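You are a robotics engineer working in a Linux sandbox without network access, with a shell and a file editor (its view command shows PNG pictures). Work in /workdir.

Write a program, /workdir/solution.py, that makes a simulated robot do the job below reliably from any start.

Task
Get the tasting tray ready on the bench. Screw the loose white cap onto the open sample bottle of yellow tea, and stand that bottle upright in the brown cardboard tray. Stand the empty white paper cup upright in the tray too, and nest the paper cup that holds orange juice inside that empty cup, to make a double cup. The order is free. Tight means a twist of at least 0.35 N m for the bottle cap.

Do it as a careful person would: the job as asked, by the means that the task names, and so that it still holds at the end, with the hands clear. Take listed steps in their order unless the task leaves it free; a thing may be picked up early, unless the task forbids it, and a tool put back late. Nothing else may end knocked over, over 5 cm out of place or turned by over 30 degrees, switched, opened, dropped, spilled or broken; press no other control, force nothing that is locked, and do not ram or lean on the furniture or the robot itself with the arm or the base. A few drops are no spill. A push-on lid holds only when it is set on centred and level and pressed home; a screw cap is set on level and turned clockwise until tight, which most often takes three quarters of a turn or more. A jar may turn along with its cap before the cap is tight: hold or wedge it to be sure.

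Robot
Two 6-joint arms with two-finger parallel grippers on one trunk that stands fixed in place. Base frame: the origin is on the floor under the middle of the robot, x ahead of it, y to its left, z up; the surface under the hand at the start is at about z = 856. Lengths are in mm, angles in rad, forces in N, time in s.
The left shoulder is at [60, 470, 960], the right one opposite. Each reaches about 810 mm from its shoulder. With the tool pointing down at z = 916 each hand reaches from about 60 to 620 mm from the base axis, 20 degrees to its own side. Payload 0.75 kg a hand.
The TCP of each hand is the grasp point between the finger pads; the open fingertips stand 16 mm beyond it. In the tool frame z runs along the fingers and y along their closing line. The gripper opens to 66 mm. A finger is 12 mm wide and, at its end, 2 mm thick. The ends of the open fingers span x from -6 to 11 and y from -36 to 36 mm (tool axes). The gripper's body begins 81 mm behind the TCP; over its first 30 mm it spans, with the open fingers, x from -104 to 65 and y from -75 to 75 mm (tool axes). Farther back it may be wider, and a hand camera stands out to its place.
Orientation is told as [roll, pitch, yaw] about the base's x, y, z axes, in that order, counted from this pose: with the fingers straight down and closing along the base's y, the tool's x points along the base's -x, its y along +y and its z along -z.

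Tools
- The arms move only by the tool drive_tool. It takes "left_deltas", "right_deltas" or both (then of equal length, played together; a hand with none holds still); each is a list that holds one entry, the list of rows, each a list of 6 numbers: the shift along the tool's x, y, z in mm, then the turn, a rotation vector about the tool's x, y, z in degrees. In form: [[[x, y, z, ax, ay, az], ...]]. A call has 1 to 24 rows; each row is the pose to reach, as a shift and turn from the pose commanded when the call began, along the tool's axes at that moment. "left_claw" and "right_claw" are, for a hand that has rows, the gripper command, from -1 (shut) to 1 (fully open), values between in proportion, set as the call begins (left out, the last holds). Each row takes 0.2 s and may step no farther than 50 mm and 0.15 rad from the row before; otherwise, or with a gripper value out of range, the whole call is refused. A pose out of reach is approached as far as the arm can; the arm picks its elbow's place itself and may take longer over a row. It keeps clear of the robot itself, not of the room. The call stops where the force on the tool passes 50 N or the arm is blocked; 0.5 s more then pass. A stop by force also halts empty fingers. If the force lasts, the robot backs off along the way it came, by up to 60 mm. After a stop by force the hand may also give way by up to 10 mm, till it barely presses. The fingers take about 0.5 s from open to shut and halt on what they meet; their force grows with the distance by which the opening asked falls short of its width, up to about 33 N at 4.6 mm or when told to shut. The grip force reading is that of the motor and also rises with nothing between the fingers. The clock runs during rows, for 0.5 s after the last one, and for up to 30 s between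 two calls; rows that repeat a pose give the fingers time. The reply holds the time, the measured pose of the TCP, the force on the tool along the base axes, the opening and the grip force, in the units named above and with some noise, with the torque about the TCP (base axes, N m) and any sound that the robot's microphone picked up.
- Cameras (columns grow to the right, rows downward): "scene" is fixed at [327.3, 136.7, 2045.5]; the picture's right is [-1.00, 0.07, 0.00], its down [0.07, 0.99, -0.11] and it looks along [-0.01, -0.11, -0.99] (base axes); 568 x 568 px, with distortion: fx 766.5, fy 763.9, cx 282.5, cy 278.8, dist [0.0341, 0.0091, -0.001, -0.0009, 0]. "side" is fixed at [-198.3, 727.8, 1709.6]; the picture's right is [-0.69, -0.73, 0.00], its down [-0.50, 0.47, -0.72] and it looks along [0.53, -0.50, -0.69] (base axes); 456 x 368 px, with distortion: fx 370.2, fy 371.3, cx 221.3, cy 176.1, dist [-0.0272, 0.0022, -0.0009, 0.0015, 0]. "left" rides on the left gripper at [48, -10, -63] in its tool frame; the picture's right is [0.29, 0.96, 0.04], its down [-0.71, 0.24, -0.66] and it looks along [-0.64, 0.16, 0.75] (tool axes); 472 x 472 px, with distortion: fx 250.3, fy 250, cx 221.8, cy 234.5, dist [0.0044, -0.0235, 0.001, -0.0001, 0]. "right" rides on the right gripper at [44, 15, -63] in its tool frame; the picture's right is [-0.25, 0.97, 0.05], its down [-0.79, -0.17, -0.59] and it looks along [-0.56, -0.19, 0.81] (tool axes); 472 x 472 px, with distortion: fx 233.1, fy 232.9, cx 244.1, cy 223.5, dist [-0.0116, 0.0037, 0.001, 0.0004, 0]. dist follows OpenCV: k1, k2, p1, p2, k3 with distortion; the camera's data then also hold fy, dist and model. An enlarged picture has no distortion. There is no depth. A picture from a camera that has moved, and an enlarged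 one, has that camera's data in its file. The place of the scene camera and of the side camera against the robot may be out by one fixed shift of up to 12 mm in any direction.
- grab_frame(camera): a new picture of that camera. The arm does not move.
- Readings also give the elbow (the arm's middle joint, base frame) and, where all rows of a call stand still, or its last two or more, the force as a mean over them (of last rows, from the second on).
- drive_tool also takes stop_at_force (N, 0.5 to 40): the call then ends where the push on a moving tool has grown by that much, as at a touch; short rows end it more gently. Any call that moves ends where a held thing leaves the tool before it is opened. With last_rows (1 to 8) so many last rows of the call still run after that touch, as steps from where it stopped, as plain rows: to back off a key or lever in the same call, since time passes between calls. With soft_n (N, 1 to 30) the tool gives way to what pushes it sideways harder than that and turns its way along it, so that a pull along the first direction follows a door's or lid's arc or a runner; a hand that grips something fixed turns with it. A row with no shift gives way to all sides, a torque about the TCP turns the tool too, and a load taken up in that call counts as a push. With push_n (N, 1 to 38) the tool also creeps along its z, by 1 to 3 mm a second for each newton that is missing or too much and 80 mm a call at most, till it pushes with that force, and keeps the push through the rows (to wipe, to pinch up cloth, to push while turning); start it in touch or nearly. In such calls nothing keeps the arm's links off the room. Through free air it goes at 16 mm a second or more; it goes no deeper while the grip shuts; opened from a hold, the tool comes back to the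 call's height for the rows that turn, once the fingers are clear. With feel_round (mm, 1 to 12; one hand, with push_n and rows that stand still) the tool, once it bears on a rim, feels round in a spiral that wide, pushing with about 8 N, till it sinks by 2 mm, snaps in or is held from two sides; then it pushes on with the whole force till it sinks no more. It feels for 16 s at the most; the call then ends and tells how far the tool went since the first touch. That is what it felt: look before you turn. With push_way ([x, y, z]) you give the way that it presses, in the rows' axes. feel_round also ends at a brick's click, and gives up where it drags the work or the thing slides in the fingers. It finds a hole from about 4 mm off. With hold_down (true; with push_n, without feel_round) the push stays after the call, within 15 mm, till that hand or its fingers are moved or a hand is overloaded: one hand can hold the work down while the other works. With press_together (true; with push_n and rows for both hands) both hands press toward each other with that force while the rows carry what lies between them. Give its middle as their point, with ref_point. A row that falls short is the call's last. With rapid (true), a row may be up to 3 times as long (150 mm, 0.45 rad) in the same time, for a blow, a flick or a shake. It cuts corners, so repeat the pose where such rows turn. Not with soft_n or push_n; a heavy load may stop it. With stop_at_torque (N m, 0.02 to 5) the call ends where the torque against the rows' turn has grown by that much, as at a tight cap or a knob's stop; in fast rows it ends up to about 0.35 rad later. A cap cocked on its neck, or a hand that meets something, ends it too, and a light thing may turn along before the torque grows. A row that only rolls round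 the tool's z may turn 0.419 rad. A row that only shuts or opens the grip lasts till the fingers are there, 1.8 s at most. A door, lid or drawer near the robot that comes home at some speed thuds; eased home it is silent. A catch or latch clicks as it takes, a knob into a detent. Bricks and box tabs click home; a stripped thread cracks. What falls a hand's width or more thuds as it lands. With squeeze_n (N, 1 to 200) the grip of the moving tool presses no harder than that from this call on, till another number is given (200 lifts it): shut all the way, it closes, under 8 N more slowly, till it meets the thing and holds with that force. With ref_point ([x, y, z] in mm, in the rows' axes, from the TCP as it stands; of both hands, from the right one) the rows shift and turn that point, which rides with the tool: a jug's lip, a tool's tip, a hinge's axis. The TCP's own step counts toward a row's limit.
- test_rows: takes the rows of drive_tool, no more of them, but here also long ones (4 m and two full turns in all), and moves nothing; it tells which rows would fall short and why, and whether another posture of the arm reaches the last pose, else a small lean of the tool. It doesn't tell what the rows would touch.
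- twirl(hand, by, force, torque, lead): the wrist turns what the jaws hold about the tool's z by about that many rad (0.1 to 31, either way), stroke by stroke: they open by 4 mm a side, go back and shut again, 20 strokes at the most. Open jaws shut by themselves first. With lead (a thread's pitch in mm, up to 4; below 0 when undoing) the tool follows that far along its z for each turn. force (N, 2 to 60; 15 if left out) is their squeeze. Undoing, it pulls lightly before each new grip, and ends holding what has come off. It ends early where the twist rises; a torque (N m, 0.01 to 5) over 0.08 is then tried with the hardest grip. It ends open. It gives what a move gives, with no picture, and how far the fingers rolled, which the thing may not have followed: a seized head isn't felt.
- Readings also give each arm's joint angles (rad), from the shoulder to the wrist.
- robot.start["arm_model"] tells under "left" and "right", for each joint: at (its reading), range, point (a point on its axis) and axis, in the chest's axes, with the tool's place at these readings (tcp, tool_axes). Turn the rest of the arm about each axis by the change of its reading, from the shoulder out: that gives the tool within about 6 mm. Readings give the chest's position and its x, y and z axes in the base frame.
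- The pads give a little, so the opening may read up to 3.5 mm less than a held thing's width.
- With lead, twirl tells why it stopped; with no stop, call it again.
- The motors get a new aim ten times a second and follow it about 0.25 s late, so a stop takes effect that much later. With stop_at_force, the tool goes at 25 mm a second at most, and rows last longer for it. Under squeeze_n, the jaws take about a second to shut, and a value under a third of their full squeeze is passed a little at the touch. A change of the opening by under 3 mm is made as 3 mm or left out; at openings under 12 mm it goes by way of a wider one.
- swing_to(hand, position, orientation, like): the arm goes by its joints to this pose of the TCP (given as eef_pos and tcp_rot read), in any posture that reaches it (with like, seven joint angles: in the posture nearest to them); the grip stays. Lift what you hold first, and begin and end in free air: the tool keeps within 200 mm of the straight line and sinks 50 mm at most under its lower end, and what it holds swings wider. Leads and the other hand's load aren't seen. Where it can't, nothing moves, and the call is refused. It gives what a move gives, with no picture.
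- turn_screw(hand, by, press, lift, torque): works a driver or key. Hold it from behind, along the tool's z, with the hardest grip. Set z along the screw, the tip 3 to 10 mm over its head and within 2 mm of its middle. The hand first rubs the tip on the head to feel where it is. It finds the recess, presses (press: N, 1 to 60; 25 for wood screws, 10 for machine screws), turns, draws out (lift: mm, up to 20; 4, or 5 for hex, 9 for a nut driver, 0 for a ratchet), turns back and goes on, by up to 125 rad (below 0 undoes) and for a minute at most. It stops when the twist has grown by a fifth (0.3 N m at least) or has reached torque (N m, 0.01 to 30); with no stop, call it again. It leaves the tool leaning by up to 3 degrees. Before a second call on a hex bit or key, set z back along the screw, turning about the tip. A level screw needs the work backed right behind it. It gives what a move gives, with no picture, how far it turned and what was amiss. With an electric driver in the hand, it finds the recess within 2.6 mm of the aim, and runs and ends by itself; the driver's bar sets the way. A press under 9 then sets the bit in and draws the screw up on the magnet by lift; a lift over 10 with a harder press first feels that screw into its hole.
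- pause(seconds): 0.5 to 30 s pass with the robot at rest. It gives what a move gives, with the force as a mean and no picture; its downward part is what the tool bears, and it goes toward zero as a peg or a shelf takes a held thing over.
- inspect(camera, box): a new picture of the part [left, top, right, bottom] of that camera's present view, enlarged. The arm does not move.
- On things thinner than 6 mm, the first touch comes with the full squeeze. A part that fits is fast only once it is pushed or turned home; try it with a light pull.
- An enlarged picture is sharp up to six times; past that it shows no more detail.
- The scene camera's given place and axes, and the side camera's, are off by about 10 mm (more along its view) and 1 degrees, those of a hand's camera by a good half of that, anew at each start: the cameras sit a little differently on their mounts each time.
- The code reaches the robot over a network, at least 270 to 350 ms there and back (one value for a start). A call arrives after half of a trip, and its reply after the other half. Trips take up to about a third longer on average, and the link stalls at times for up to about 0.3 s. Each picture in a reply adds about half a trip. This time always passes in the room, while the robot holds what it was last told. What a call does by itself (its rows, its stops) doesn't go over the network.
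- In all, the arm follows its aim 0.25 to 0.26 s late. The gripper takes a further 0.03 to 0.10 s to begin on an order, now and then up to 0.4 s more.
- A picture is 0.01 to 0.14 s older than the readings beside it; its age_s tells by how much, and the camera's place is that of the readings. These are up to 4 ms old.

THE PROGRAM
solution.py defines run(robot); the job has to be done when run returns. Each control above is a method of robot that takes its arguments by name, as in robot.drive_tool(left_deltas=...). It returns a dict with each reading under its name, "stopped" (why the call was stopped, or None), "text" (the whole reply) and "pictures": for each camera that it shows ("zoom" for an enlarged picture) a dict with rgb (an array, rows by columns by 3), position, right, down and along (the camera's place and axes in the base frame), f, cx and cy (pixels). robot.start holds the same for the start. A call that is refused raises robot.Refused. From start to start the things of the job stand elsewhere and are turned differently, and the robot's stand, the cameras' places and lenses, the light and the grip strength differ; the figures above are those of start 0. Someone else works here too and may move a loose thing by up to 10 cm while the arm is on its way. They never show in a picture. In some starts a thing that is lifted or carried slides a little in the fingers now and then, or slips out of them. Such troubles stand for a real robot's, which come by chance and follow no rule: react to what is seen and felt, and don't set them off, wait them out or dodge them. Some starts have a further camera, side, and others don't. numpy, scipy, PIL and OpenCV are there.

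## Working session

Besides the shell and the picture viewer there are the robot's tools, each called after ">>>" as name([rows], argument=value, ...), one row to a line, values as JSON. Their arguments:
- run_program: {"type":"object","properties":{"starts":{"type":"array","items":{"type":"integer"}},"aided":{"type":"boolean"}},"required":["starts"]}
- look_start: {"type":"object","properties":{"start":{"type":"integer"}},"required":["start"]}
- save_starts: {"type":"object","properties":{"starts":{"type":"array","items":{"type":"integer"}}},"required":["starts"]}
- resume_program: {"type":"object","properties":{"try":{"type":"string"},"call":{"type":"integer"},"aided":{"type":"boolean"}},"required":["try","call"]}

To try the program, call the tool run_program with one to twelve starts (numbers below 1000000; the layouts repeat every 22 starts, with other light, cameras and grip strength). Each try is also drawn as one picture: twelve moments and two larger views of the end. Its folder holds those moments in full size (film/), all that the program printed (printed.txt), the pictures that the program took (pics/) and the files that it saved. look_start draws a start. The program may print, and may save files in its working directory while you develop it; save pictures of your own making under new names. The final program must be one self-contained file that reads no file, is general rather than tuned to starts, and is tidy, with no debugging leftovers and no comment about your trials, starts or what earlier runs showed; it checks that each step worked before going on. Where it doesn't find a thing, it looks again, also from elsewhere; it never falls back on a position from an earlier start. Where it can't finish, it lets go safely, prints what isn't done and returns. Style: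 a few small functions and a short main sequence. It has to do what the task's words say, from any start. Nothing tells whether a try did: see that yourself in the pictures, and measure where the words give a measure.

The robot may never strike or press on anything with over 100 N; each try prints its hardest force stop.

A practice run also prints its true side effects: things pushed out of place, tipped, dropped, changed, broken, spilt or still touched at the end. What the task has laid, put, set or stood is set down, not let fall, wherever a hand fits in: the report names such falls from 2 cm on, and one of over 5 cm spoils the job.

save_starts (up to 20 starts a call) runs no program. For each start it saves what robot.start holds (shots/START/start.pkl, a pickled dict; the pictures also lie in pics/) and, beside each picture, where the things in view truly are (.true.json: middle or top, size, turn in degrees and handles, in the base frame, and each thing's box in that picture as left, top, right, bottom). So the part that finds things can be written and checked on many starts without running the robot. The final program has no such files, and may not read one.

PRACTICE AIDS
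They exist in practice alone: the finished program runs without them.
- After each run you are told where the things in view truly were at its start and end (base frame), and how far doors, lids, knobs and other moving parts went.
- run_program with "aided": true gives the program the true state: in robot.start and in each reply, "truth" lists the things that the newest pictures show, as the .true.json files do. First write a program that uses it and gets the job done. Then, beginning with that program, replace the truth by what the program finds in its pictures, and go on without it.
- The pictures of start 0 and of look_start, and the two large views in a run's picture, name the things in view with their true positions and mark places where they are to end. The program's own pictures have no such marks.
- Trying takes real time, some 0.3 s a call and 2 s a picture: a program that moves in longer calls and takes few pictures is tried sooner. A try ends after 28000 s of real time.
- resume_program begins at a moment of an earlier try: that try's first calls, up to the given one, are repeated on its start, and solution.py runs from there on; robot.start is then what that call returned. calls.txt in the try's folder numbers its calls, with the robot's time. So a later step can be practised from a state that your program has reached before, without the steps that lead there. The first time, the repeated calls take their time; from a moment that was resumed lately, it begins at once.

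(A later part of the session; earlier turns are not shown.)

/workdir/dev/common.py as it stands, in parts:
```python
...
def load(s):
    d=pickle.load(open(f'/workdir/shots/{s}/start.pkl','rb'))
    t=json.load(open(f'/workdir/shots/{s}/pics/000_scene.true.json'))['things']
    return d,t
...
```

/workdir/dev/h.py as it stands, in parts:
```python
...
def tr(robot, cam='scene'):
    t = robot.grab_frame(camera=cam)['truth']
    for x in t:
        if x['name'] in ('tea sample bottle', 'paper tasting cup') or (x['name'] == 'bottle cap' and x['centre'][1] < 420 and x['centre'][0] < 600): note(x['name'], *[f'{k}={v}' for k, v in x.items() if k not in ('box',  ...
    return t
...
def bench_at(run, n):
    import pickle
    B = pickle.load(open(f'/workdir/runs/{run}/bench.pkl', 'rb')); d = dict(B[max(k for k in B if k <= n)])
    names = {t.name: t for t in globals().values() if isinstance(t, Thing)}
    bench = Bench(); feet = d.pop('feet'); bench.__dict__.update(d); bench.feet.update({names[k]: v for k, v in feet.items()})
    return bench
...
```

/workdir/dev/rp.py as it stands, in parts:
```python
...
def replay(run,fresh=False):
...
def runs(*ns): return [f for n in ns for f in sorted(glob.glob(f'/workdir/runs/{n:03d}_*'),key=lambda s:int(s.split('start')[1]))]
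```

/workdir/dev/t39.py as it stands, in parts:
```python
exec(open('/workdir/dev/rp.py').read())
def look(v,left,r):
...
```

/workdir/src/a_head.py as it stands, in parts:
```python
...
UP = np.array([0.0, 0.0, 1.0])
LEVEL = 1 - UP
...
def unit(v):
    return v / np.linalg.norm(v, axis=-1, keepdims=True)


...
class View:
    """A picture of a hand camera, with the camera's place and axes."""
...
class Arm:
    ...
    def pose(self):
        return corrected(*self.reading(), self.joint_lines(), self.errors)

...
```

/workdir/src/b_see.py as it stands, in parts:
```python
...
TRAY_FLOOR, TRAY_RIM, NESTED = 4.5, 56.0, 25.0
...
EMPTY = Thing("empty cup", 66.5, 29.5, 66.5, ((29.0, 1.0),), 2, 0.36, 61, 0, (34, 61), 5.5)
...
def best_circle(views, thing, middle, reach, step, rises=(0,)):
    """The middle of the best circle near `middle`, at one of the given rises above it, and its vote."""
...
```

```bash
cd /workdir && cat > dev/t40.py <<'E'
exec(open('/workdir/dev/rp.py').read())
S=[]
for run in runs(39,40,41):
    L,arms,V=replay(run); right=arms[1]
    for v in V:
        if v.arm is right and L[v.n-1][0]=='pause' and L[v.n-1][1]['seconds']==10:
            right.readings=v.rd; p,R=right.pose()
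            c=sorted([x for x in v.truth if x['name']=='paper tasting cup'],key=lambda x:x['centre'][2])
            if len(c)<2 or np.linalg.norm(np.subtract(c[0]['centre'],c[1]['centre']))>40: continue
            lv=pickle.load(open(run+'/bench.pkl','rb')); lv=lv[max(lv)]['level']
            if p[2]-lv<85: continue
            v2=View.__new__(View); v2.__dict__={k:x for k,x in v.__dict__.items() if k in('rgb','lens','dist','place','axes')}
            S.append((run[-12:],v.n,v2.__dict__,p,R,lv,c))
pickle.dump(S,open('/workdir/dev/feet.pkl','wb'))
E
python dev/t40.py; cat > dev/t41.py <<'E'
exec(open('/workdir/dev/rp.py').read())
S=pickle.load(open('/workdir/dev/feet.pkl','rb')); print(len(S))
for r in (18,19,20,21,22):
    FOOT=replace(EMPTY,mark=0,edges=((r,-1.0),),power=1); O=[]
    for run,n,d,p,R,lv,c in S:
        v=View.__new__(View); v.__dict__=d
        foot,vote=best_circle([v],FOOT,p*LEVEL+(lv+TRAY_FLOOR)*UP,18,0.75)
        f=unit(R[:,0]*LEVEL); o=foot-p
        O.append((vote,o@f,o@R[:,1],c[0]['tilt'],c[1]['tilt'],np.degrees(np.arccos(-R[2,2]))))
    O=np.array(O); up=O[:,3:5].max(1)<=1
    print(r,'vote',np.percentile(O[:,0]*100,[0,10,50]),'x',np.percentile(O[up,1],[0,10,50,90,100]),'y',np.percentile(O[up,2],[0,10,50,90,100]))
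    if r==20:
        for s,o in zip(S,O):
            if o[3]>=4 or np.hypot(o[1],o[2])>6: print('  ',s[0],s[1],o*[100,1,1,1,1,1])
E
python dev/t41.py
```

```text
129
18 vote [ 1.5 13.2 25.6] x [-25.2 -19.4  -7.9   0.2  14.1] y [-16.3  -9.7  -0.4   6.   24.8]
19 vote [ 0.6 11.7 25.7] x [-24.8 -19.7  -7.3   0.7   8. ] y [-12.6  -9.1  -0.2   6.4  20.7]
20 vote [ 0.3 10.7 24.7] x [-24.1 -16.3  -8.   -2.7  13. ] y [-11.9  -9.8   0.3   5.4  19. ]
   /039_start79 81 [20.6 -8.3 16.7  0.   0.  49.5]
   /039_start80 88 [33.  -5.3  4.9  0.   2.  11.9]
   /039_start82 87 [ 7.9  3.  -7.5  0.   0.  39.7]
   /039_start83 85 [ 19.9 -12.5  -1.3   0.    1.   39.8]
   /039_start84 91 [ 32.6  -7.3 -10.5   0.    1.   14.6]
   /039_start87 131 [ 21.1 -17.8   0.4   9.    9.   44.7]
   /040_start35 83 [ 2.9 -9.  18.   1.   1.  49.8]
   /040_start35 106 [ 0.3 -3.3 22.5  5.   5.  54.2]
   /040_start35 130 [  5.7 -19.9  -5.1   7.    7.   55.8]
   /040_start35 151 [21.7 -9.8 -8.9  2.   6.  45.1]
   /040_start35 174 [ 15.8 -14.5  -7.2   0.    2.   48.4]
   /040_start35 200 [ 13.2 -20.7  -6.8   0.    1.   49. ]
   /040_start35 229 [  7.1 -20.6  -5.5   1.    2.   52.6]
   /040_start35 253 [  9.9 -18.9  -5.8   2.    2.   52.4]
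   /040_start35 282 [  4.9 -23.7  -7.2   2.    4.   52.2]
   /040_start35 333 [ 24.  -23.6  -6.2   1.    4.   54.9]
   /040_start38 84 [ 24.7 -13.3  -3.1   0.    0.   40. ]
   /040_start38 106 [27.3 -7.3 -2.7  0.   3.  39.1]
   /040_start38 126 [ 19.7 -13.1  -2.    0.    3.   44. ]
   /040_start38 152 [ 30.3 -12.6  -3.6   1.    3.   44. ]
   /040_start38 177 [ 31.9 -10.2  -4.5   2.    2.   42.3]
   /040_start38 203 [ 24.7 -11.6  -7.4   0.    1.   36.3]
   /040_start41 87 [27.6 -7.2  4.9  0.   0.  15.2]
   /040_start41 104 [30.1 -8.9  3.6  0.   1.  15.4]
   /040_start41 136 [45.8 -5.8  4.9  2.   3.  10.1]
   /040_start41 165 [ 37.4 -13.2  -9.    1.    1.   14.2]
   /040_start41 188 [ 38.5 -12.7 -12.4   3.    3.   12.8]
   /040_start41 208 [ 28.5 -11.3   5.5   0.    2.   14.7]
   /040_start41 232 [21.5 -6.8  4.6  1.   2.  17.1]
   /040_start41 257 [ 40.  -10.5  -8.4   2.    2.   13.2]
   /040_start41 281 [ 26.  -22.8   2.4   1.    2.   17.1]
   /040_start41 307 [ 19.6 -17.1   7.2   2.    3.   19.8]
   /040_start41 332 [25.8 -9.3  5.2  0.   0.  14.5]
   /040_start41 352 [ 22.2 -17.2 -11.5   1.    3.   18. ]
   /040_start41 382 [31.5 -7.4  3.9  0.   2.  14.1]
   /040_start41 404 [ 33.3 -17.2  -6.4   0.    3.   12.9]
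   /040_start43 93 [ 15.1 -11.9   2.5   0.    2.   40.1]
   /040_start43 118 [ 20.  -12.2 -11.    0.    0.   37.4]
   /040_start43 144 [ 16.4 -24.1  -5.2   0.    1.   40.3]
   /040_start43 169 [ 18.6 -12.5  -2.3   0.    3.   37.8]
   /040_start43 201 [ 10.2 -10.    8.4   0.    3.   39. ]
   /040_start43 229 [ 6.1 -7.3 13.   0.   2.  38.9]
   /040_start43 259 [  9.  -11.6   4.9   1.    4.   41.7]
   /040_start43 281 [  7.7 -14.4  12.4   0.    3.   41.2]
   /040_start43 312 [32.1 -3.5 -7.3  0.   2.  35.9]
   /040_start43 337 [30.5 -7.5 -9.3  0.   2.  40.4]
   /040_start43 359 [19.2 -6.1 -6.8  0.   1.  38.8]
   /040_start43 380 [ 24.7 -12.   -7.    2.    4.   43.4]
   /040_start43 399 [ 18.7 -11.4  -7.5   2.    6.   42.8]
   /040_start43 426 [21.  -8.1 -8.5  0.   3.  41.7]
   /040_start43 454 [25.8 -9.1 -7.3  1.   3.  41.7]
   /040_start43 478 [22.4 -8.  -6.9  0.   1.  39.9]
   /040_start43 502 [26.  -5.9 -4.6  2.   2.  40.1]
   /040_start43 534 [35.5 -3.7 -6.   0.   1.  34.8]
   /040_start43 560 [22.6 -7.5 -4.6  0.   2.  38.8]
   /040_start44 91 [27.5 -6.2  2.3  0.   0.  29.2]
   /040_start44 115 [ 23.2 -10.1   1.8   1.    1.   32.7]
   /040_start44 139 [22.  -7.8  1.1  0.   1.  31.2]
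   /040_start44 167 [23.2 -6.6  0.5  0.   1.  30.3]
   /040_start44 193 [24.3 -8.1 -2.3  0.   1.  30.5]
   /040_start44 221 [25.9 -7.6  0.6  0.   2.  30. ]
   /040_start44 250 [ 25.7 -10.4  -1.6   0.    2.   31.2]
   /040_start44 282 [26.2 -7.7 -2.9  0.   4.  28.7]
   /040_start44 312 [ 20.6 -14.7  -2.4   2.    2.   32.1]
   /040_start48 91 [20.7 -7.9  1.8  0.   1.  33.8]
   /040_start48 113 [ 34.8 -12.6  -0.8   1.    1.   35.9]
   /040_start48 136 [ 29.5 -14.3   0.1   1.    2.   35.1]
   /040_start48 158 [ 27.3 -12.1  -0.3   2.    5.   37.2]
   /040_start48 182 [ 22.4 -11.1   2.5   0.    3.   33.2]
   /040_start48 202 [ 22.  -12.    0.7   0.    2.   36. ]
   /040_start63 106 [ 34.6 -15.4 -13.5   0.    4.   18.2]
   /040_start63 153 [38.8 -0.6  6.9  0.   2.  14.7]
   /040_start63 178 [40.8 -5.3  7.3  0.   0.  14.3]
   /040_start63 204 [ 35.5 -11.2 -10.9   0.    1.   15.8]
   /040_start63 235 [33.9 -6.1  8.2  0.   4.  15.6]
   /040_start63 314 [ 35.2 -13.6 -10.7   0.    0.   15.7]
   /040_start63 339 [ 33.1 -13.6  -6.8   0.    1.   15.6]
   /040_start63 364 [ 33.8 -17.3  -9.3   0.    2.   15.1]
   /040_start63 392 [ 34.7 -14.5 -11.9   0.    1.   16.6]
   /040_start63 436 [ 33.4 -20.8   5.5   0.    6.   16.9]
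   /040_start63 464 [27.7 -6.5  5.   0.   2.  15.8]
   /040_start63 488 [ 43.8 -13.2   8.4   0.    2.   16.2]
   /040_start63 518 [ 36.3 -16.7  13.1   2.    4.   13.9]
   /040_start63 544 [32.3 -8.1  2.2  0.   2.  16.4]
   /040_start63 574 [ 38.2 -10.5  -1.2   2.    3.   11.2]
   /040_start63 598 [37.5 -5.9  2.5  1.   1.  16. ]
   /040_start87 125 [ 20.9 -14.6  -4.2   0.    1.   44.5]
   /040_start87 151 [ 22.9 -13.6   2.1   1.    4.   45.1]
   /040_start87 178 [ 29.8 -13.    2.    2.    2.   41.9]
   /040_start87 202 [14.8 13.  13.1  0.   1.  44.6]
   /040_start87 233 [ 16.9 -22.9  -3.9   0.    2.   46. ]
   /040_start87 263 [ 9.9 -4.1 19.   0.   1.  47.6]
   /040_start87 287 [ 33.9 -20.5  -5.2   0.    4.   42.4]
   /040_start87 315 [ 24.9 -23.9  -7.5   3.    1.   44.5]
   /040_start87 346 [14.9  4.6  4.8  1.   1.  44. ]
   /040_start87 378 [20.3 -1.5  8.9  0.   2.  47.9]
   /040_start87 399 [ 17.6 -24.   -4.5   2.    2.   42.9]
   /040_start87 426 [15.5  7.8  7.7  1.   2.  43.2]
   /040_start87 472 [ 25.7 -17.1  -9.2   1.    1.   44. ]
   /040_start87 503 [ 30.  -16.3   3.3   0.    0.   44.8]
   /040_start87 524 [ 24.9 -20.9   2.8   0.    3.   41.2]
   /040_start87 554 [ 23.3 -16.3   2.7   2.    4.   44.7]
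   /040_start87 581 [15.5 -0.3 14.2  1.   4.  47.6]
   /040_start87 605 [ 18.8 -11.9  -1.4   2.    2.   44.7]
   /040_start87 636 [17.5  6.1 -3.   3.   3.  48.3]
   041_start100 93 [ 19.8 -20.9   0.5   0.    1.   24.8]
   041_start101 89 [ 7.3 -9.8 13.   1.   2.  50.2]
   041_start102 85 [ 31.3 -11.1  -9.6   0.    2.   15.1]
   041_start103 99 [ 14.9 -12.6   0.5   8.    8.   24.3]
   041_start104 93 [19.1 -9.  -3.1  1.   2.  39. ]
   041_start105 88 [11.4 -9.1  4.5  1.   2.  40. ]
   041_start107 85 [32.7 -4.2  4.8  0.   1.  14.1]
   041_start108 88 [ 37.8 -15.8 -10.    1.    2.   18.9]
   041_start109 127 [22.  -8.5  0.2  0.   1.  45.2]
   041_start110 89 [10.9  7.5 -9.7  0.   1.  29.8]
   041_start111 88 [ 12.7 -22.5  -3.1   0.    1.   29.4]
21 vote [ 0.4 12.1 24. ] x [-24.7 -19.5  -8.8  -1.3   7.9] y [-11.2  -7.3   0.2   7.4  24.1]
22 vote [ 0.5 11.4 24.4] x [-23.  -16.2 -10.2  -2.6   8.7] y [-11.4  -6.2   0.    5.2  20. ]
```

```bash
cd /workdir; wc -l src/*; cat src/a_head.py
```

```text
  323 src/a_head.py
  148 src/b_see.py
  127 src/c_plan.py
  310 src/d_job.py
   46 src/z_dev.py
  954 total
"""Get the tasting tray ready: cap the sample bottle, stand it in the tray, and double the cups there.

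The hands first look around and calibrate their joints and cameras from those pictures.
All places below are in that calibrated frame, in mm.
"""
from dataclasses import dataclass, replace
from itertools import combinations, product

import cv2
import numpy as np
from scipy.optimize import least_squares
from scipy.spatial.transform import Rotation

UP = np.array([0.0, 0.0, 1.0])
LEVEL = 1 - UP
STILL = [[0] * 6]
FINGERS_DOWN = np.diag([-1.0, 1.0, -1.0])
JOINTS = [0, 1, 3, 4, 5, 6]  # the readings that belong to real joints
ARM_LENGTH, HAND_LENGTH = 606.0, 200.0  # shoulder to wrist, wrist to TCP
ROUGH_BENCH = 860.0
# Likely size of an arm's errors: joint zeros (deg), camera shift (mm), camera turn (deg).
ERROR_SIZE = np.array([1, .4, .5, 2.5, 1.5, 2, 6, 4, 6, .35, .35, .01])
# Where the left hand looks around (the right one mirrors it): x, y, height, lean, tilt, yaw.
SURVEY = [(290, 340, 290, 0, 0, -20), (390, 340, 250, 10, 20, 15), (450, 260, 230, 0, 0, -55),
          (440, 160, 230, -10, 25, -25), (350, 140, 260, 0, 5, 0), (290, 150, 220, 15, 40, -15),
          (270, 240, 230, -10, 15, 25), (350, 270, 230, 0, 45, -45), (340, 230, 270, 10, -10, -35),
          (300, 320, 220, -15, 15, -70), (260, 370, 260, 0, 30, -25)]


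class Unfinished(Exception):
    """A step could not be done."""


def require(condition, trouble):
    if not condition:
        raise Unfinished(trouble)


def excess(value, limit, scale):
    return (np.maximum(value - limit, 0) / scale) ** 2


def unit(v):
    return v / np.linalg.norm(v, axis=-1, keepdims=True)


def turn(degrees):
    return Rotation.from_rotvec(degrees, degrees=True).as_matrix()


def attitude(lean, tilt, yaw):
    """Tool axes for fingers that point `tilt` degrees from straight down, towards `yaw`."""
    return Rotation.from_euler("xyz", [lean, -tilt, yaw], degrees=True).as_matrix() @ FINGERS_DOWN


class View:
    """A picture of a hand camera, with the camera's place and axes."""

    def __init__(self, arm, picture):
        self.arm, self.rgb, self.joints = arm, picture["rgb"], arm.joint_lines()
        self.lens = np.array([[picture["f"], 0, picture["cx"]],
                              [0, picture.get("fy", picture["f"]), picture["cy"]], [0, 0, 1]])
        self.dist = np.array(picture.get("dist", np.zeros(5)), float)
        self.read = (np.array(picture["position"]), np.array([picture[k] for k in ("right", "down", "along")]).T)
        self.tool_axes = arm.reading()[1]
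        self.correct(arm.errors)

    def correct(self, errors):
        place = self.read[0] + self.tool_axes @ errors[6:9]
        axes = turn(self.tool_axes @ errors[9:]) @ self.read[1]
        self.place, self.axes = corrected(place, axes, self.joints, errors)

    def rays(self, pixels):
        flat = cv2.undistortPoints(pixels.reshape(-1, 1, 2), self.lens, self.dist)[:, 0]
        return unit(np.c_[flat, np.ones(len(flat))])

    def pixels(self, points):
        q = ((points - self.place) @ self.axes).astype(np.float32)
        depth = np.maximum(q[..., 2], 1e-3)
        x, y = np.clip(q[..., 0] / depth, -9, 9), np.clip(q[..., 1] / depth, -9, 9)
        k1, k2, p1, p2, k3 = self.dist.tolist()
        r = np.minimum(x * x + y * y, 2.0)
        gain = 1 + r * (k1 + r * (k2 + r * k3)) + 2 * (p1 * y + p2 * x)
        flat = np.stack([x * gain + p2 * r, y * gain + p1 * r], -1)
        return flat * np.float32(self.lens.diagonal()[:2]) + np.float32(self.lens[:2, 2])


def corrected(place, axes, joints, errors):
    """Where a pose on the hand truly is, given the errors of the joints' zeros."""
    spins = turn(joints[1] * errors[:6, None])
    for point, spin in zip(joints[0][::-1], spins[::-1]):
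        place, axes = spin @ (place - point) + point, spin @ axes
    return place, axes


class Arm:
    """One arm, moved by its calibrated pose. Both arms share the newest readings."""

    def __init__(self, robot, side, readings):
        self.robot, self.side, self.readings = robot, side, readings
        self.model = robot.start["arm_model"][side]
        self.shoulder = self.joint_lines()[0][1]
        self.sign = np.sign(self.shoulder[1])
        self.errors = np.zeros(len(ERROR_SIZE))
        self.pull = np.zeros(6)  # where each motor stands in its joint's play, from -1 to 1
        self.load, self.taken_with = None, None  # what the hand carries, and the tool axes that it was taken with
        self.sag = 0  # how much lower than meant it was gripped

    def __getitem__(self, name):
        return np.array(self.readings[f"{self.side}_{name}"])

    def reading(self):
        return self["eef_pos"], Rotation.from_euler("xyz", self["tcp_rot"]).as_matrix() @ FINGERS_DOWN

    def pose(self):
        return corrected(*self.reading(), self.joint_lines(), self.errors)

    def joint_lines(self):
        """A point on each joint's axis, and that axis, from the shoulder out."""
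        spin, shift, points, axes = np.eye(3), np.array(self.readings["chest position"]), [], []
        for j in JOINTS:
            points.append(spin @ self.model["point"][j] + shift)
            axes.append(unit(spin @ self.model["axis"][j]))
            more = turn(axes[-1] * np.degrees(self["joint angles"][j] - self.model["at"][j]))
            spin, shift = more @ spin, more @ (shift - points[-1]) + points[-1]
        return np.array(points), np.array(axes)

    def facing(self, place, tilt, swivel=0):
        """Tool axes for fingers that point `tilt` degrees from straight down, `swivel` degrees off the arm's line."""
        out = place - self.shoulder
        return attitude(0, tilt, np.degrees(np.arctan2(out[1], out[0])) + swivel)

    def strain(self, place, axes, bend=1):
        """Above 0 where a pose stretches the arm far, or doesn't bend the wrist down (1) or up (-1)."""
        out = place - HAND_LENGTH * axes[:, 2] - self.shoulder
        stretch = np.linalg.norm(out)
        dip = np.arccos(min(stretch / ARM_LENGTH, 1)) - np.arcsin(out[2] / stretch)
        under_forearm = -np.cos(dip) * UP - np.sin(dip) * unit(out * LEVEL)
        return excess(stretch, 545, 12) + excess(0.25, bend * under_forearm @ axes[:, 2], 0.06)

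    def call(self, tool, **args):
        try:
            reply = getattr(self.robot, tool)(**args)
        except self.robot.Refused as refusal:
            raise Unfinished(f"the {self.side} arm refused a move ({refusal})") from refusal
        self.readings.update(reply)
        return reply

    def effects(self):
        """How each joint shifts (mm) and turns (deg) the tool, per rad."""
        points, lines = self.joint_lines()
        return np.c_[np.cross(lines, self["eef_pos"] - points), np.degrees(lines)].T

    def in_joints(self, step):
        return np.linalg.lstsq(self.effects(), step, rcond=0.003)[0]

    def play(self):
        """Half of the turn that each joint has to be told before it reverses. The shoulder's grows with the reach."""
        reach = np.linalg.norm((self.joint_lines()[0][4] - self.shoulder) * LEVEL)
        return np.array([4, 10 + 0.072 * reach, 12, 3, 7, 4]) / 2000

    def step_to(self, place, axes, start=None):
        here, now = start or self.pose()
        return np.r_[place - here, Rotation.from_matrix(axes @ now.T).as_rotvec(degrees=True)]

    def rows(self, step, pace):
        """Rows that take up the joints' play and ease along a straight step, at about `pace` mm a row."""
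        count = int(np.ceil(max(np.linalg.norm(step[:3]) / pace, np.linalg.norm(step[3:]) / 5.5, 2)))
        along = np.arange(1, min(count, 24) + 1)[:, None] / min(count, 24)
        turns = self.in_joints(step)
        take_up = self.effects() @ ((np.sign(turns) - self.pull) * self.play() * (np.abs(turns) > 0.001))
        steps = take_up + step * along ** 2 * (3 - 2 * along) * min(1, 24 / count)
        return (steps.reshape(-1, 3) @ self.reading()[1]).reshape(-1, 6)

    def drive(self, rows, claw=None, **options):
        options[f"{self.side}_deltas"] = [np.asarray(rows, float).tolist()]
        if claw is not None:
            options[f"{self.side}_claw"] = float(claw)
        before, (here, axes) = self["joint angles"], self.reading()
        shift, spin = np.reshape(rows[-1], (2, 3)) @ axes.T
        reply = self.call("drive_tool", **options)
        told = np.sign(self.in_joints(np.r_[shift, spin]))
        followed = told * (self["joint angles"] - before)[JOINTS] > 0.004
        short = self.in_joints(self.step_to(here + shift, turn(spin) @ axes, self.reading()))
        self.pull = np.where(followed, told, np.clip(self.pull + short / self.play(), -1, 1))
        return reply

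    def follow(self, rows):
        stopped = self.drive(rows)["stopped"]
        require(not stopped, f"the {self.side} hand was held up ({stopped})")

    def move(self, place, axes, pace=25):
        for _ in range(4):
            rows = self.rows(self.step_to(place, axes), pace)
            self.follow(rows)
            if len(rows) < 24:
                break
        require(np.linalg.norm(self.pose()[0] - place) < 45, f"the {self.side} hand could not reach its goal")

    def nudge(self, place, axes, slack=(0.8, 0.8, 1.5)):
        """Take up what the soft joints have left of a move. The shoulder sticks most, so the wrist leans instead."""
        for _ in range(6):
            step = self.step_to(place, axes)
            if (np.abs(step[:3]) < slack).all() or self.has_landed():
                break
            step[np.abs(step) < np.r_[np.multiply(slack, 0.5), 1, 1, 1]] = 0
            effects, weights = np.delete(self.effects(), 1, 1), np.repeat([1, 0.3], 3)
            self.follow(self.rows(effects @ np.linalg.lstsq(effects * weights[:, None], step * weights, rcond=0.01)[0], 3))

    def approach(self, place, axes, stops, way=-UP, slack=(0.8, 0.8, 1.5)):
        """Ease the last stretch along `way`, getting back on the line at `stops` mm before the end."""
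        for short in stops:
            self.move(place - short * way, axes, 6)
            self.nudge(place - way * ((place - self.pose()[0]) @ way), axes, (1.5, 1.5, 3))
            if self.has_landed():
                return
        self.move(place, axes, 3)
        self.nudge(place, axes, slack)

    def lift(self, height):
        place, axes = self.pose()
        self.move(place + height * UP, axes, 8)

    def roll(self, to, pace=23, **options):
        """Turn the hand about its own axis till the last joint reads `to` degrees; less is clockwise."""
        by = np.degrees(self["joint angles"][-1]) - to
        count = min(24, int(abs(by) / pace) + 1)
        return self.drive(np.linspace(0, [0, 0, 0, 0, 0, by], count + 1)[1:], **options)

    def swing(self, place, axes):
        """Go by the joints, for ways on which the wrist passes through straight."""
        like = self["joint angles"] * [1, 1, 1, 1, 0, 0, 0]
        angles = Rotation.from_matrix(axes @ FINGERS_DOWN).as_euler("xyz")
        self.call("swing_to", hand=self.side, position=place.tolist(), orientation=angles.tolist(), like=like.tolist())

    def holds(self, thing):
        return thing.widths[0] < self["grip_width"] < thing.widths[1]

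    def has_landed(self):
        """Whether the load bears on something. It does so early where it has slid in the fingers."""
        return self.load and self["force"][2] > 16

    def check_grip(self, thing):
        require(self.holds(thing), f"the {thing.name} is not in the {self.side} hand")

    def grip(self, thing):
        self.drive(STILL * 4, -1, squeeze_n=thing.squeeze)
        self.check_grip(thing)

    def release(self):
        """Open the hand. Where something halts the fingers, rise a little and try again."""
        for _ in range(3):
            self.drive(STILL, 1)
            if self["grip_width"] > 62:
                self.load = None
                return
            self.lift(5)
        raise Unfinished(f"the {self.side} hand did not open")

    def look(self):
        return View(self, self.robot.grab_frame(camera=self.side)["pictures"][self.side])


def survey(arms, outward=0):
    """Look at the bench from many poses with both hands."""
    views = []
    for x, y, height, lean, tilt, yaw in SURVEY:
        rows = [arm.rows(arm.step_to(np.array([x, (y + outward) * arm.sign, ROUGH_BENCH + height]),
                                     attitude(lean * arm.sign, tilt, yaw * arm.sign)), 28) for arm in arms]
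        count = min(24, max(map(len, rows)) + 1)
        arms[0].call("drive_tool", **{f"{arm.side}_deltas": [np.pad(r, ((0, count - len(r)), (0, 0)), "edge").tolist()]
                                      for arm, r in zip(arms, rows)})
        views += [arm.look() for arm in arms]
    return views


def match_features(views):
    """For each feature seen in two views: the views' numbers, its number in the first, and both rays in camera axes."""
    sift = cv2.SIFT_create(1500, contrastThreshold=0.02, enable_precise_upscale=True)
    spots, looks, pairs, rays = [], [], [], []
    for view in views:
        keys, codes = sift.detectAndCompute(cv2.cvtColor(view.rgb, cv2.COLOR_RGB2GRAY), None)
        spots.append(np.array([key.pt for key in keys]))
        looks.append(np.sqrt(codes / codes.sum(1, keepdims=True)))
    for i, j in combinations(range(len(views)), 2):
        unlike = 1 - looks[i] @ looks[j].T
        best, two = unlike.argmin(1), np.partition(unlike, 1, axis=1)
        good = (unlike.argmin(0)[best] == np.arange(len(best))) & (two[:, 0] < 0.6 * two[:, 1])
        good &= np.linalg.norm(spots[i] - spots[j][best], axis=1) > 4  # the fingers never move in the picture
        if good.any():
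            pairs += [(i, j, feature) for feature in np.flatnonzero(good)]
            rays.append(np.stack([views[i].rays(spots[i][good]), views[j].rays(spots[j][best[good]])], 1))
    return np.array(pairs), np.vstack(rays)


def calibrate(arms, views):
    """Find the errors of both arms that make all rays to the same feature meet. Returns how many matches agree."""
    pairs, rays = match_features(views)

    def misses(guess, pooled):
        for arm, errors in zip(arms, guess.reshape(2, -1)):
            arm.errors = errors * ERROR_SIZE
        for view in views:
            view.correct(view.arm.errors)
        places = np.array([view.place for view in views])
        first, second = np.einsum("nkij,nkj->kni", np.array([view.axes for view in views])[pairs[:, :2]], rays)
        base = places[pairs[:, 0]] - places[pairs[:, 1]]
        apart, sweep = np.cross(second, first), np.cross(base, second)
        group = pairs[:, 2] * len(views) + pairs[:, 0] if pooled else np.arange(len(pairs))
        nearness = np.bincount(group, (apart * sweep).sum(1))[group] / np.bincount(group, (sweep ** 2).sum(1))[group]
        return unit(first + np.clip(nearness, 0, 0.01)[:, None] * base) - second

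    def costs(guess, scale, pooled):
        miss = misses(guess, pooled) / scale
        size = (miss ** 2).sum(1, keepdims=True) + 1e-12
        return np.r_[(miss * np.sqrt(np.log1p(size) / size)).ravel(), guess]

    guess = np.zeros(2 * len(ERROR_SIZE))
    for scale, pooled in ((0.05, False), (0.012, False), (0.003, False), (0.005, True), (0.002, True)):
        near = np.linalg.norm(misses(guess, pooled), axis=1) < 5 * scale
        pairs, rays = pairs[near], rays[near]
        guess = least_squares(costs, guess, args=(scale, pooled), max_nfev=8).x
    return np.sum(np.linalg.norm(misses(guess, True), axis=1) < 0.003)
```

```bash
cd /workdir; cat src/d_job.py
```

```text
def measure_bench(bench, arms, views):
    """Calibrate the arms, and find the bench's height, by the cap that lies on it, and its front edge."""
    matches = calibrate(arms, views)
    note("matches", matches); np.save("err.npy", [arm.errors for arm in arms])
    require(matches > 300, "the pictures did not fit together")
    top = best_circle(views, CAP, WORK_MIDDLE + (ROUGH_BENCH + CAP.mark) * UP, WORK_REACH, 2, (-12, -4, 4, 12))[0]
    top, vote = best_circle(views[::2], CAP, top, 8, 0.5, np.arange(-7, 7.1, 0.5))
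    note("level vote %.2f" % vote)
    require(vote > CAP.sure, "the cap was not found")
    bench.level = top[2] - CAP.mark
    bench.front = find_front(views, bench.level)


def look_around(bench, arms, outward):
    """Find the tray and the things anew."""
    def spot(thing):
        foot = find(bench, views, thing, WORK_MIDDLE, WORK_REACH, thing.sure)
        if foot is not None:
            bench.feet[thing] = foot
        return foot is not None

    views = survey(arms, outward)
    if bench.front is None:
        measure_bench(bench, arms, views)
    bench.tray = find_tray(views, bench.level)
    bench.feet.clear()
    spot(BOTTLE if spot(CAP) else CAPPED)
    if not spot(DOUBLE):
        spot(EMPTY), spot(JUICE)
    note(bench.level, np.array(bench.front) * [100, 1], bench.tray[0], bench.tray[2])


def locate(bench, arm, thing):
    """Look again, from close by, where a thing stands."""
    foot = find(bench, [arm.look()], thing, bench.feet[thing], 14, 0.33)
    require(foot is not None, f"the {thing.name} is not where it was expected")
    note("moved", foot - bench.feet[thing])
    bench.feet[thing] = foot
    return foot


def travel(bench, arm, place, axes):
    """Up, across and down, as low as leaves room for the hand and its load. The open bottle rather goes round."""
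    (here, now), load = arm.pose(), arm.load
    parts, spin = np.linspace(0, 1, 17)[:, None], Rotation.from_matrix(now.T @ axes).as_rotvec(degrees=True)
    body = HAND @ (now @ turn(parts * spin)).transpose(0, 2, 1)
    if load:
        rim = turn(np.arange(0, 360, 30)[:, None] * UP) @ [load.radius, 0, -load.hold - load.ahead]
        body = np.concatenate([body, np.tile(rim, (len(parts), 1, 1))], 1)
    for level, bow in product(min(here[2], place[2]) + np.arange(0, 220, 5), (0, 0.2, -0.2) if load is BOTTLE else (0,)):
        start, end = (np.r_[point[:2], max(point[2], level)] for point in (here, place))
        way = start + parts * (end - start) + bow * (1 - np.abs(2 * parts - 1)) * np.cross(end - start, UP)
        if bench.gap(way[:, None] + body - 10 * UP, load) > 14:
            break
    if start[2] > here[2] + 2:
        arm.lift(start[2] - here[2])
    if np.linalg.norm(spin) > 120 and abs(arm["joint angles"][-1]) > 1:
        arm.roll(0, 8 if load else 23)
    if bow:
        arm.move(way[8], now @ turn(spin / 2), 15)
    arm.move(end, axes, 15 if load else 25)
    if end[2] > place[2] + 2:
        arm.nudge(end, axes, (3, 3, 10))
    if load: arm.look()  # dev
    arm.move(place, axes, 10)


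def park(bench, arm):
    place = np.array([280, 360 * arm.sign, bench.level + 235])
    if np.linalg.norm(arm.pose()[0] - place) > 50:
        travel(bench, arm, place, arm.facing(place, 0))


def above(thing, foot, axes):
    """Where the hand waits over a thing."""
    return grip_place(thing, foot, axes) + (thing.height - thing.hold + 45) * UP


def pick(bench, arm, thing, axes):
    travel(bench, arm, above(thing, bench.feet[thing], axes), axes)
    arm.approach(grip_place(thing, locate(bench, arm, thing), axes), axes, (38, 22, 8))
    arm.look()  # dev
    arm.grip(thing)
    arm.look()  # dev
    note("offset", arm.pose()[1].T @ (bench.feet[thing] + thing.hold * UP - arm.pose()[0]))
    arm.load, arm.taken_with = thing, axes
    arm.sag = (grip_place(thing, bench.feet[thing], axes) - arm.pose()[0])[2]
    arm.lift(30)
    arm.check_grip(thing)
    arm.look()  # dev


def lower(arm, foot, axes, stops=(20, 6)):
    """Set down what the hand carries, and draw the hand off it."""
    thing = arm.load
    arm.approach(grip_place(thing, foot, axes) + (1 - arm.sag) * UP, axes, stops, slack=(1.5, 1.5, 1))
    if thing in (JUICE, DOUBLE):
        arm.call("pause", seconds=10)  # sloshing juice would set the light cups rocking
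    arm.check_grip(thing)
    arm.look()  # dev
    arm.release()
    arm.move(above(thing, foot, axes) + 10 * UP, axes, 8)


def put(bench, arm, foot, axes):
    thing = arm.load
    travel(bench, arm, grip_place(thing, foot, axes) + 30 * UP, axes)
    lower(arm, foot, axes)
    bench.feet[thing] = foot
    locate(bench, arm, thing)


def carry(bench, arm, thing, goal):
    take, leave = plan_carry(bench, arm, thing, goal, 85 if bench.outside_tray(goal) < 0 else 45)
    pick(bench, arm, thing, take)
    put(bench, arm, goal, leave)


def nest(bench, arm):
    take, leave = plan_carry(bench, arm, JUICE, bench.feet[EMPTY] + NESTED * UP, 75, EMPTY)
    pick(bench, arm, JUICE, take)
    aside = 40 * unit(leave[:, 0] * LEVEL) - 65 * leave[:, 1]  # so that the one cup does not hide the other
    travel(bench, arm, grip_place(JUICE, bench.feet[EMPTY], leave) + 95 * UP + aside, leave)
    foot = locate(bench, arm, EMPTY)
    arm.move(grip_place(JUICE, foot, leave) + 95 * UP, leave, 10)
    lower(arm, foot + NESTED * UP, leave, (62, 48, 20, 6))
    del bench.feet[EMPTY], bench.feet[JUICE]
    bench.feet[DOUBLE] = foot
    locate(bench, arm, DOUBLE)


def steady(bench, right, bottle):
    """Hold the standing bottle by its body."""
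    axes = right.facing(bench.feet[bottle], 45)
    travel(bench, right, bench.feet[bottle] + 215 * UP - 70 * unit(axes[:, 2] * LEVEL), axes)
    place = locate(bench, right, bottle) + STEADY_HEIGHT * UP
    axes = plan_steady(bench, right, bench.feet[bottle])[1]
    start = place - STEADY_RUN * axes[:, 2]
    right.swing(start + 90 * UP - 40 * axes[:, 2], axes)
    right.move(start + 50 * UP, axes, 10)
    right.move(start, axes, 6)
    right.nudge(start, axes, (2, 2, 3))
    right.approach(place, axes, (36, 20, 7), axes[:, 2], (1.5, 1.5, 4))
    right.grip(bottle)


def leave_bottle(bench, right):
    place, axes = right.pose()
    right.move(place + 45 * UP, axes, 8)
    right.move(place + 100 * UP - (STEADY_RUN + 40) * axes[:, 2], axes, 12)
    place = np.array([300, -150, bench.level + 240])
    right.swing(place, right.facing(place, 20))


def seat_cap(bench, left, axes):
    """Lower the cap over the neck. Where it lands on the rim, feel round for the way in."""
    over = grip_place(CAP, bench.feet[BOTTLE] + (BOTTLE.height + 35) * UP, axes)
    aside = 20 * axes[:, 0]  # so that the cap does not hide the neck
    travel(bench, left, over + aside, turn(180 * UP) @ axes)
    from_one_side = locate(bench, left, BOTTLE)
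    left.roll(WOUND, 13)
    left.move(over - aside, axes, 10)
    bench.feet[BOTTLE] = (from_one_side + locate(bench, left, BOTTLE)) / 2
    on_rim = grip_place(CAP, bench.feet[BOTTLE] + BOTTLE.height * UP, axes)
    left.approach(on_rim + 3 * UP, axes, (24, 7), slack=(0.7, 0.7, 2.5))
    left.check_grip(CAP)
    left.look()  # dev
    for search in ({}, {"feel_round": 4}, {"feel_round": 7}):
        left.drive(STILL * 8, push_n=6, **search)
        left.look()  # dev
        note('sunk', on_rim - left.pose()[0])
        if left.pose()[0][2] < on_rim[2] - 6:
            del bench.feet[CAP]
            bench.feet[CAPPED], left.load = bench.feet.pop(BOTTLE), None
            return
    raise Unfinished("the cap did not go onto the neck")


def regrip_cap(left, place):
    """Let go gently, so that a cocked cap settles level on the neck, wind the wrist back and grip again."""
    for squeeze in (10, 4, 1):
        left.drive(STILL * 2, -1, squeeze_n=squeeze)
    left.release()
    left.look()  # dev
    left.roll(WOUND)
    left.nudge(place, left.pose()[1], (1.2, 1.2, 3))
    left.grip(CAP)


def ease_tight(left):
    """Turn on in small steps till the wrist feels the full twist."""
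    for _ in range(14):
        left.drive([[0, 0, 0, 0, 0, 2.5]] * 2)
        if left["wrist_torque"][2] > TWIST:
            return True
    return False


def screw_down(left, place):
    """Run the cap down stroke by stroke. A stroke's stop springs back, so the last degrees are eased in."""
    stopped = False
    for _ in range(6):
        regrip_cap(left, place)
        left.look()  # dev
        if stopped and ease_tight(left):
            left.look()  # dev
            return
        stopped = left.roll(-WOUND, 13, push_n=4, stop_at_torque=0.4)["stopped"]
        left.look()  # dev
    raise Unfinished("the cap did not come tight")


def double_cups(bench, left, right):
    outer = DOUBLE if DOUBLE in bench.feet else EMPTY
    if not bench.in_tray(outer):
        carry(bench, right, outer, plan_tray(bench, left, right)[0])
    if outer is EMPTY:
        nest(bench, right)


def close_bottle(bench, left, right):
    bottle = CAPPED if CAPPED in bench.feet else BOTTLE
    meeting = plan_meeting(bench, left, right, bottle)
    if bottle is BOTTLE and (np.linalg.norm(meeting - bench.feet[CAP]) < 110 or
                             best_swivel(bench, left, CAP, bench.feet[CAP], 0, 80, BOTTLE)[0] > 1.5):
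        carry(bench, left, CAP, plan_aside(bench, left, meeting))
    if np.linalg.norm(meeting - bench.feet[bottle]) > 0:
        carry(bench, left, bottle, meeting)
    if bottle is BOTTLE:
        pick(bench, left, CAP, best_swivel(bench, left, CAP, bench.feet[CAP], 0, 80)[1])
    park(bench, left)
    steady(bench, right, bottle)
    axes = left.facing(meeting, 0, WOUND)
    on_neck = (CAPPED.height - CAP.height) * UP
    if bottle is BOTTLE:
        seat_cap(bench, left, axes)
    else:
        travel(bench, left, above(CAPPED, bench.feet[CAPPED], axes), axes)
        left.approach(grip_place(CAP, locate(bench, left, CAPPED) + on_neck, axes), axes, (22, 8))
        left.grip(CAP)
    screw_down(left, grip_place(CAP, bench.feet[CAPPED] + on_neck, axes))
    bench.tight = True


def stand_bottle(bench, left, right):
    require(bench.tight, "its cap is not tight")
    carry(bench, left, CAPPED, plan_tray(bench, left, right)[1])


def clear_hands(bench, arms):
    """Let go and draw both hands back. What one still carries goes back to where it was taken."""
    for arm in arms:
        if not (arm.load and arm.holds(arm.load)):
            arm.release()
        if arm.pose()[1][2, 2] > -0.3:  # only the hand round the bottle lies level
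            leave_bottle(bench, arm)
        if arm.load in (None, CAP):
            park(bench, arm)
    for arm in arms:
        if arm.load:
            put(bench, arm, bench.feet[arm.load], arm.taken_with)
            park(bench, arm)


WOUND, TWIST = 150, 0.55
STEPS = [("the cups are not doubled in the tray", lambda bench: bench.in_tray(DOUBLE), double_cups),
         ("the cap is not tight on the bottle", lambda bench: bench.tight, close_bottle),
         ("the bottle does not stand in the tray", lambda bench: bench.in_tray(CAPPED), stand_bottle)]


def tried(action, *args):
    try:
        action(*args)
    except Unfinished as trouble:
        print("setback:", trouble); note("TROUBLE", trouble)
        return False
    return True


def work(bench, arms):
    """Look, and do the steps that are still missing, till a look shows them all done."""
    failed = []
    for attempt in range(9):
        if not tried(look_around, bench, arms, 30 * (attempt // 2 % 3)):
            continue
        to_do = [step for _, done, step in STEPS if not done(bench) and failed.count(step) < 3]
        if not to_do:
            return
        for step in to_do:
            worked = tried(step, bench, *arms)
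            if not any(tried(clear_hands, bench, arms) for _ in range(3)):
                return
            if not worked:
                failed.append(step)
                break


def run(robot):
    readings, bench = dict(robot.start), Bench()
    arms = [Arm(robot, side, readings) for side in ("left", "right")]
    work(bench, arms)
    for arm in arms:
        if arm.load:
            place, axes = arm.pose()
            tried(lower, arm, bench.ground(place), axes)
    for missing, done, _ in STEPS:
        if not done(bench):
            print("not done:", missing)
```

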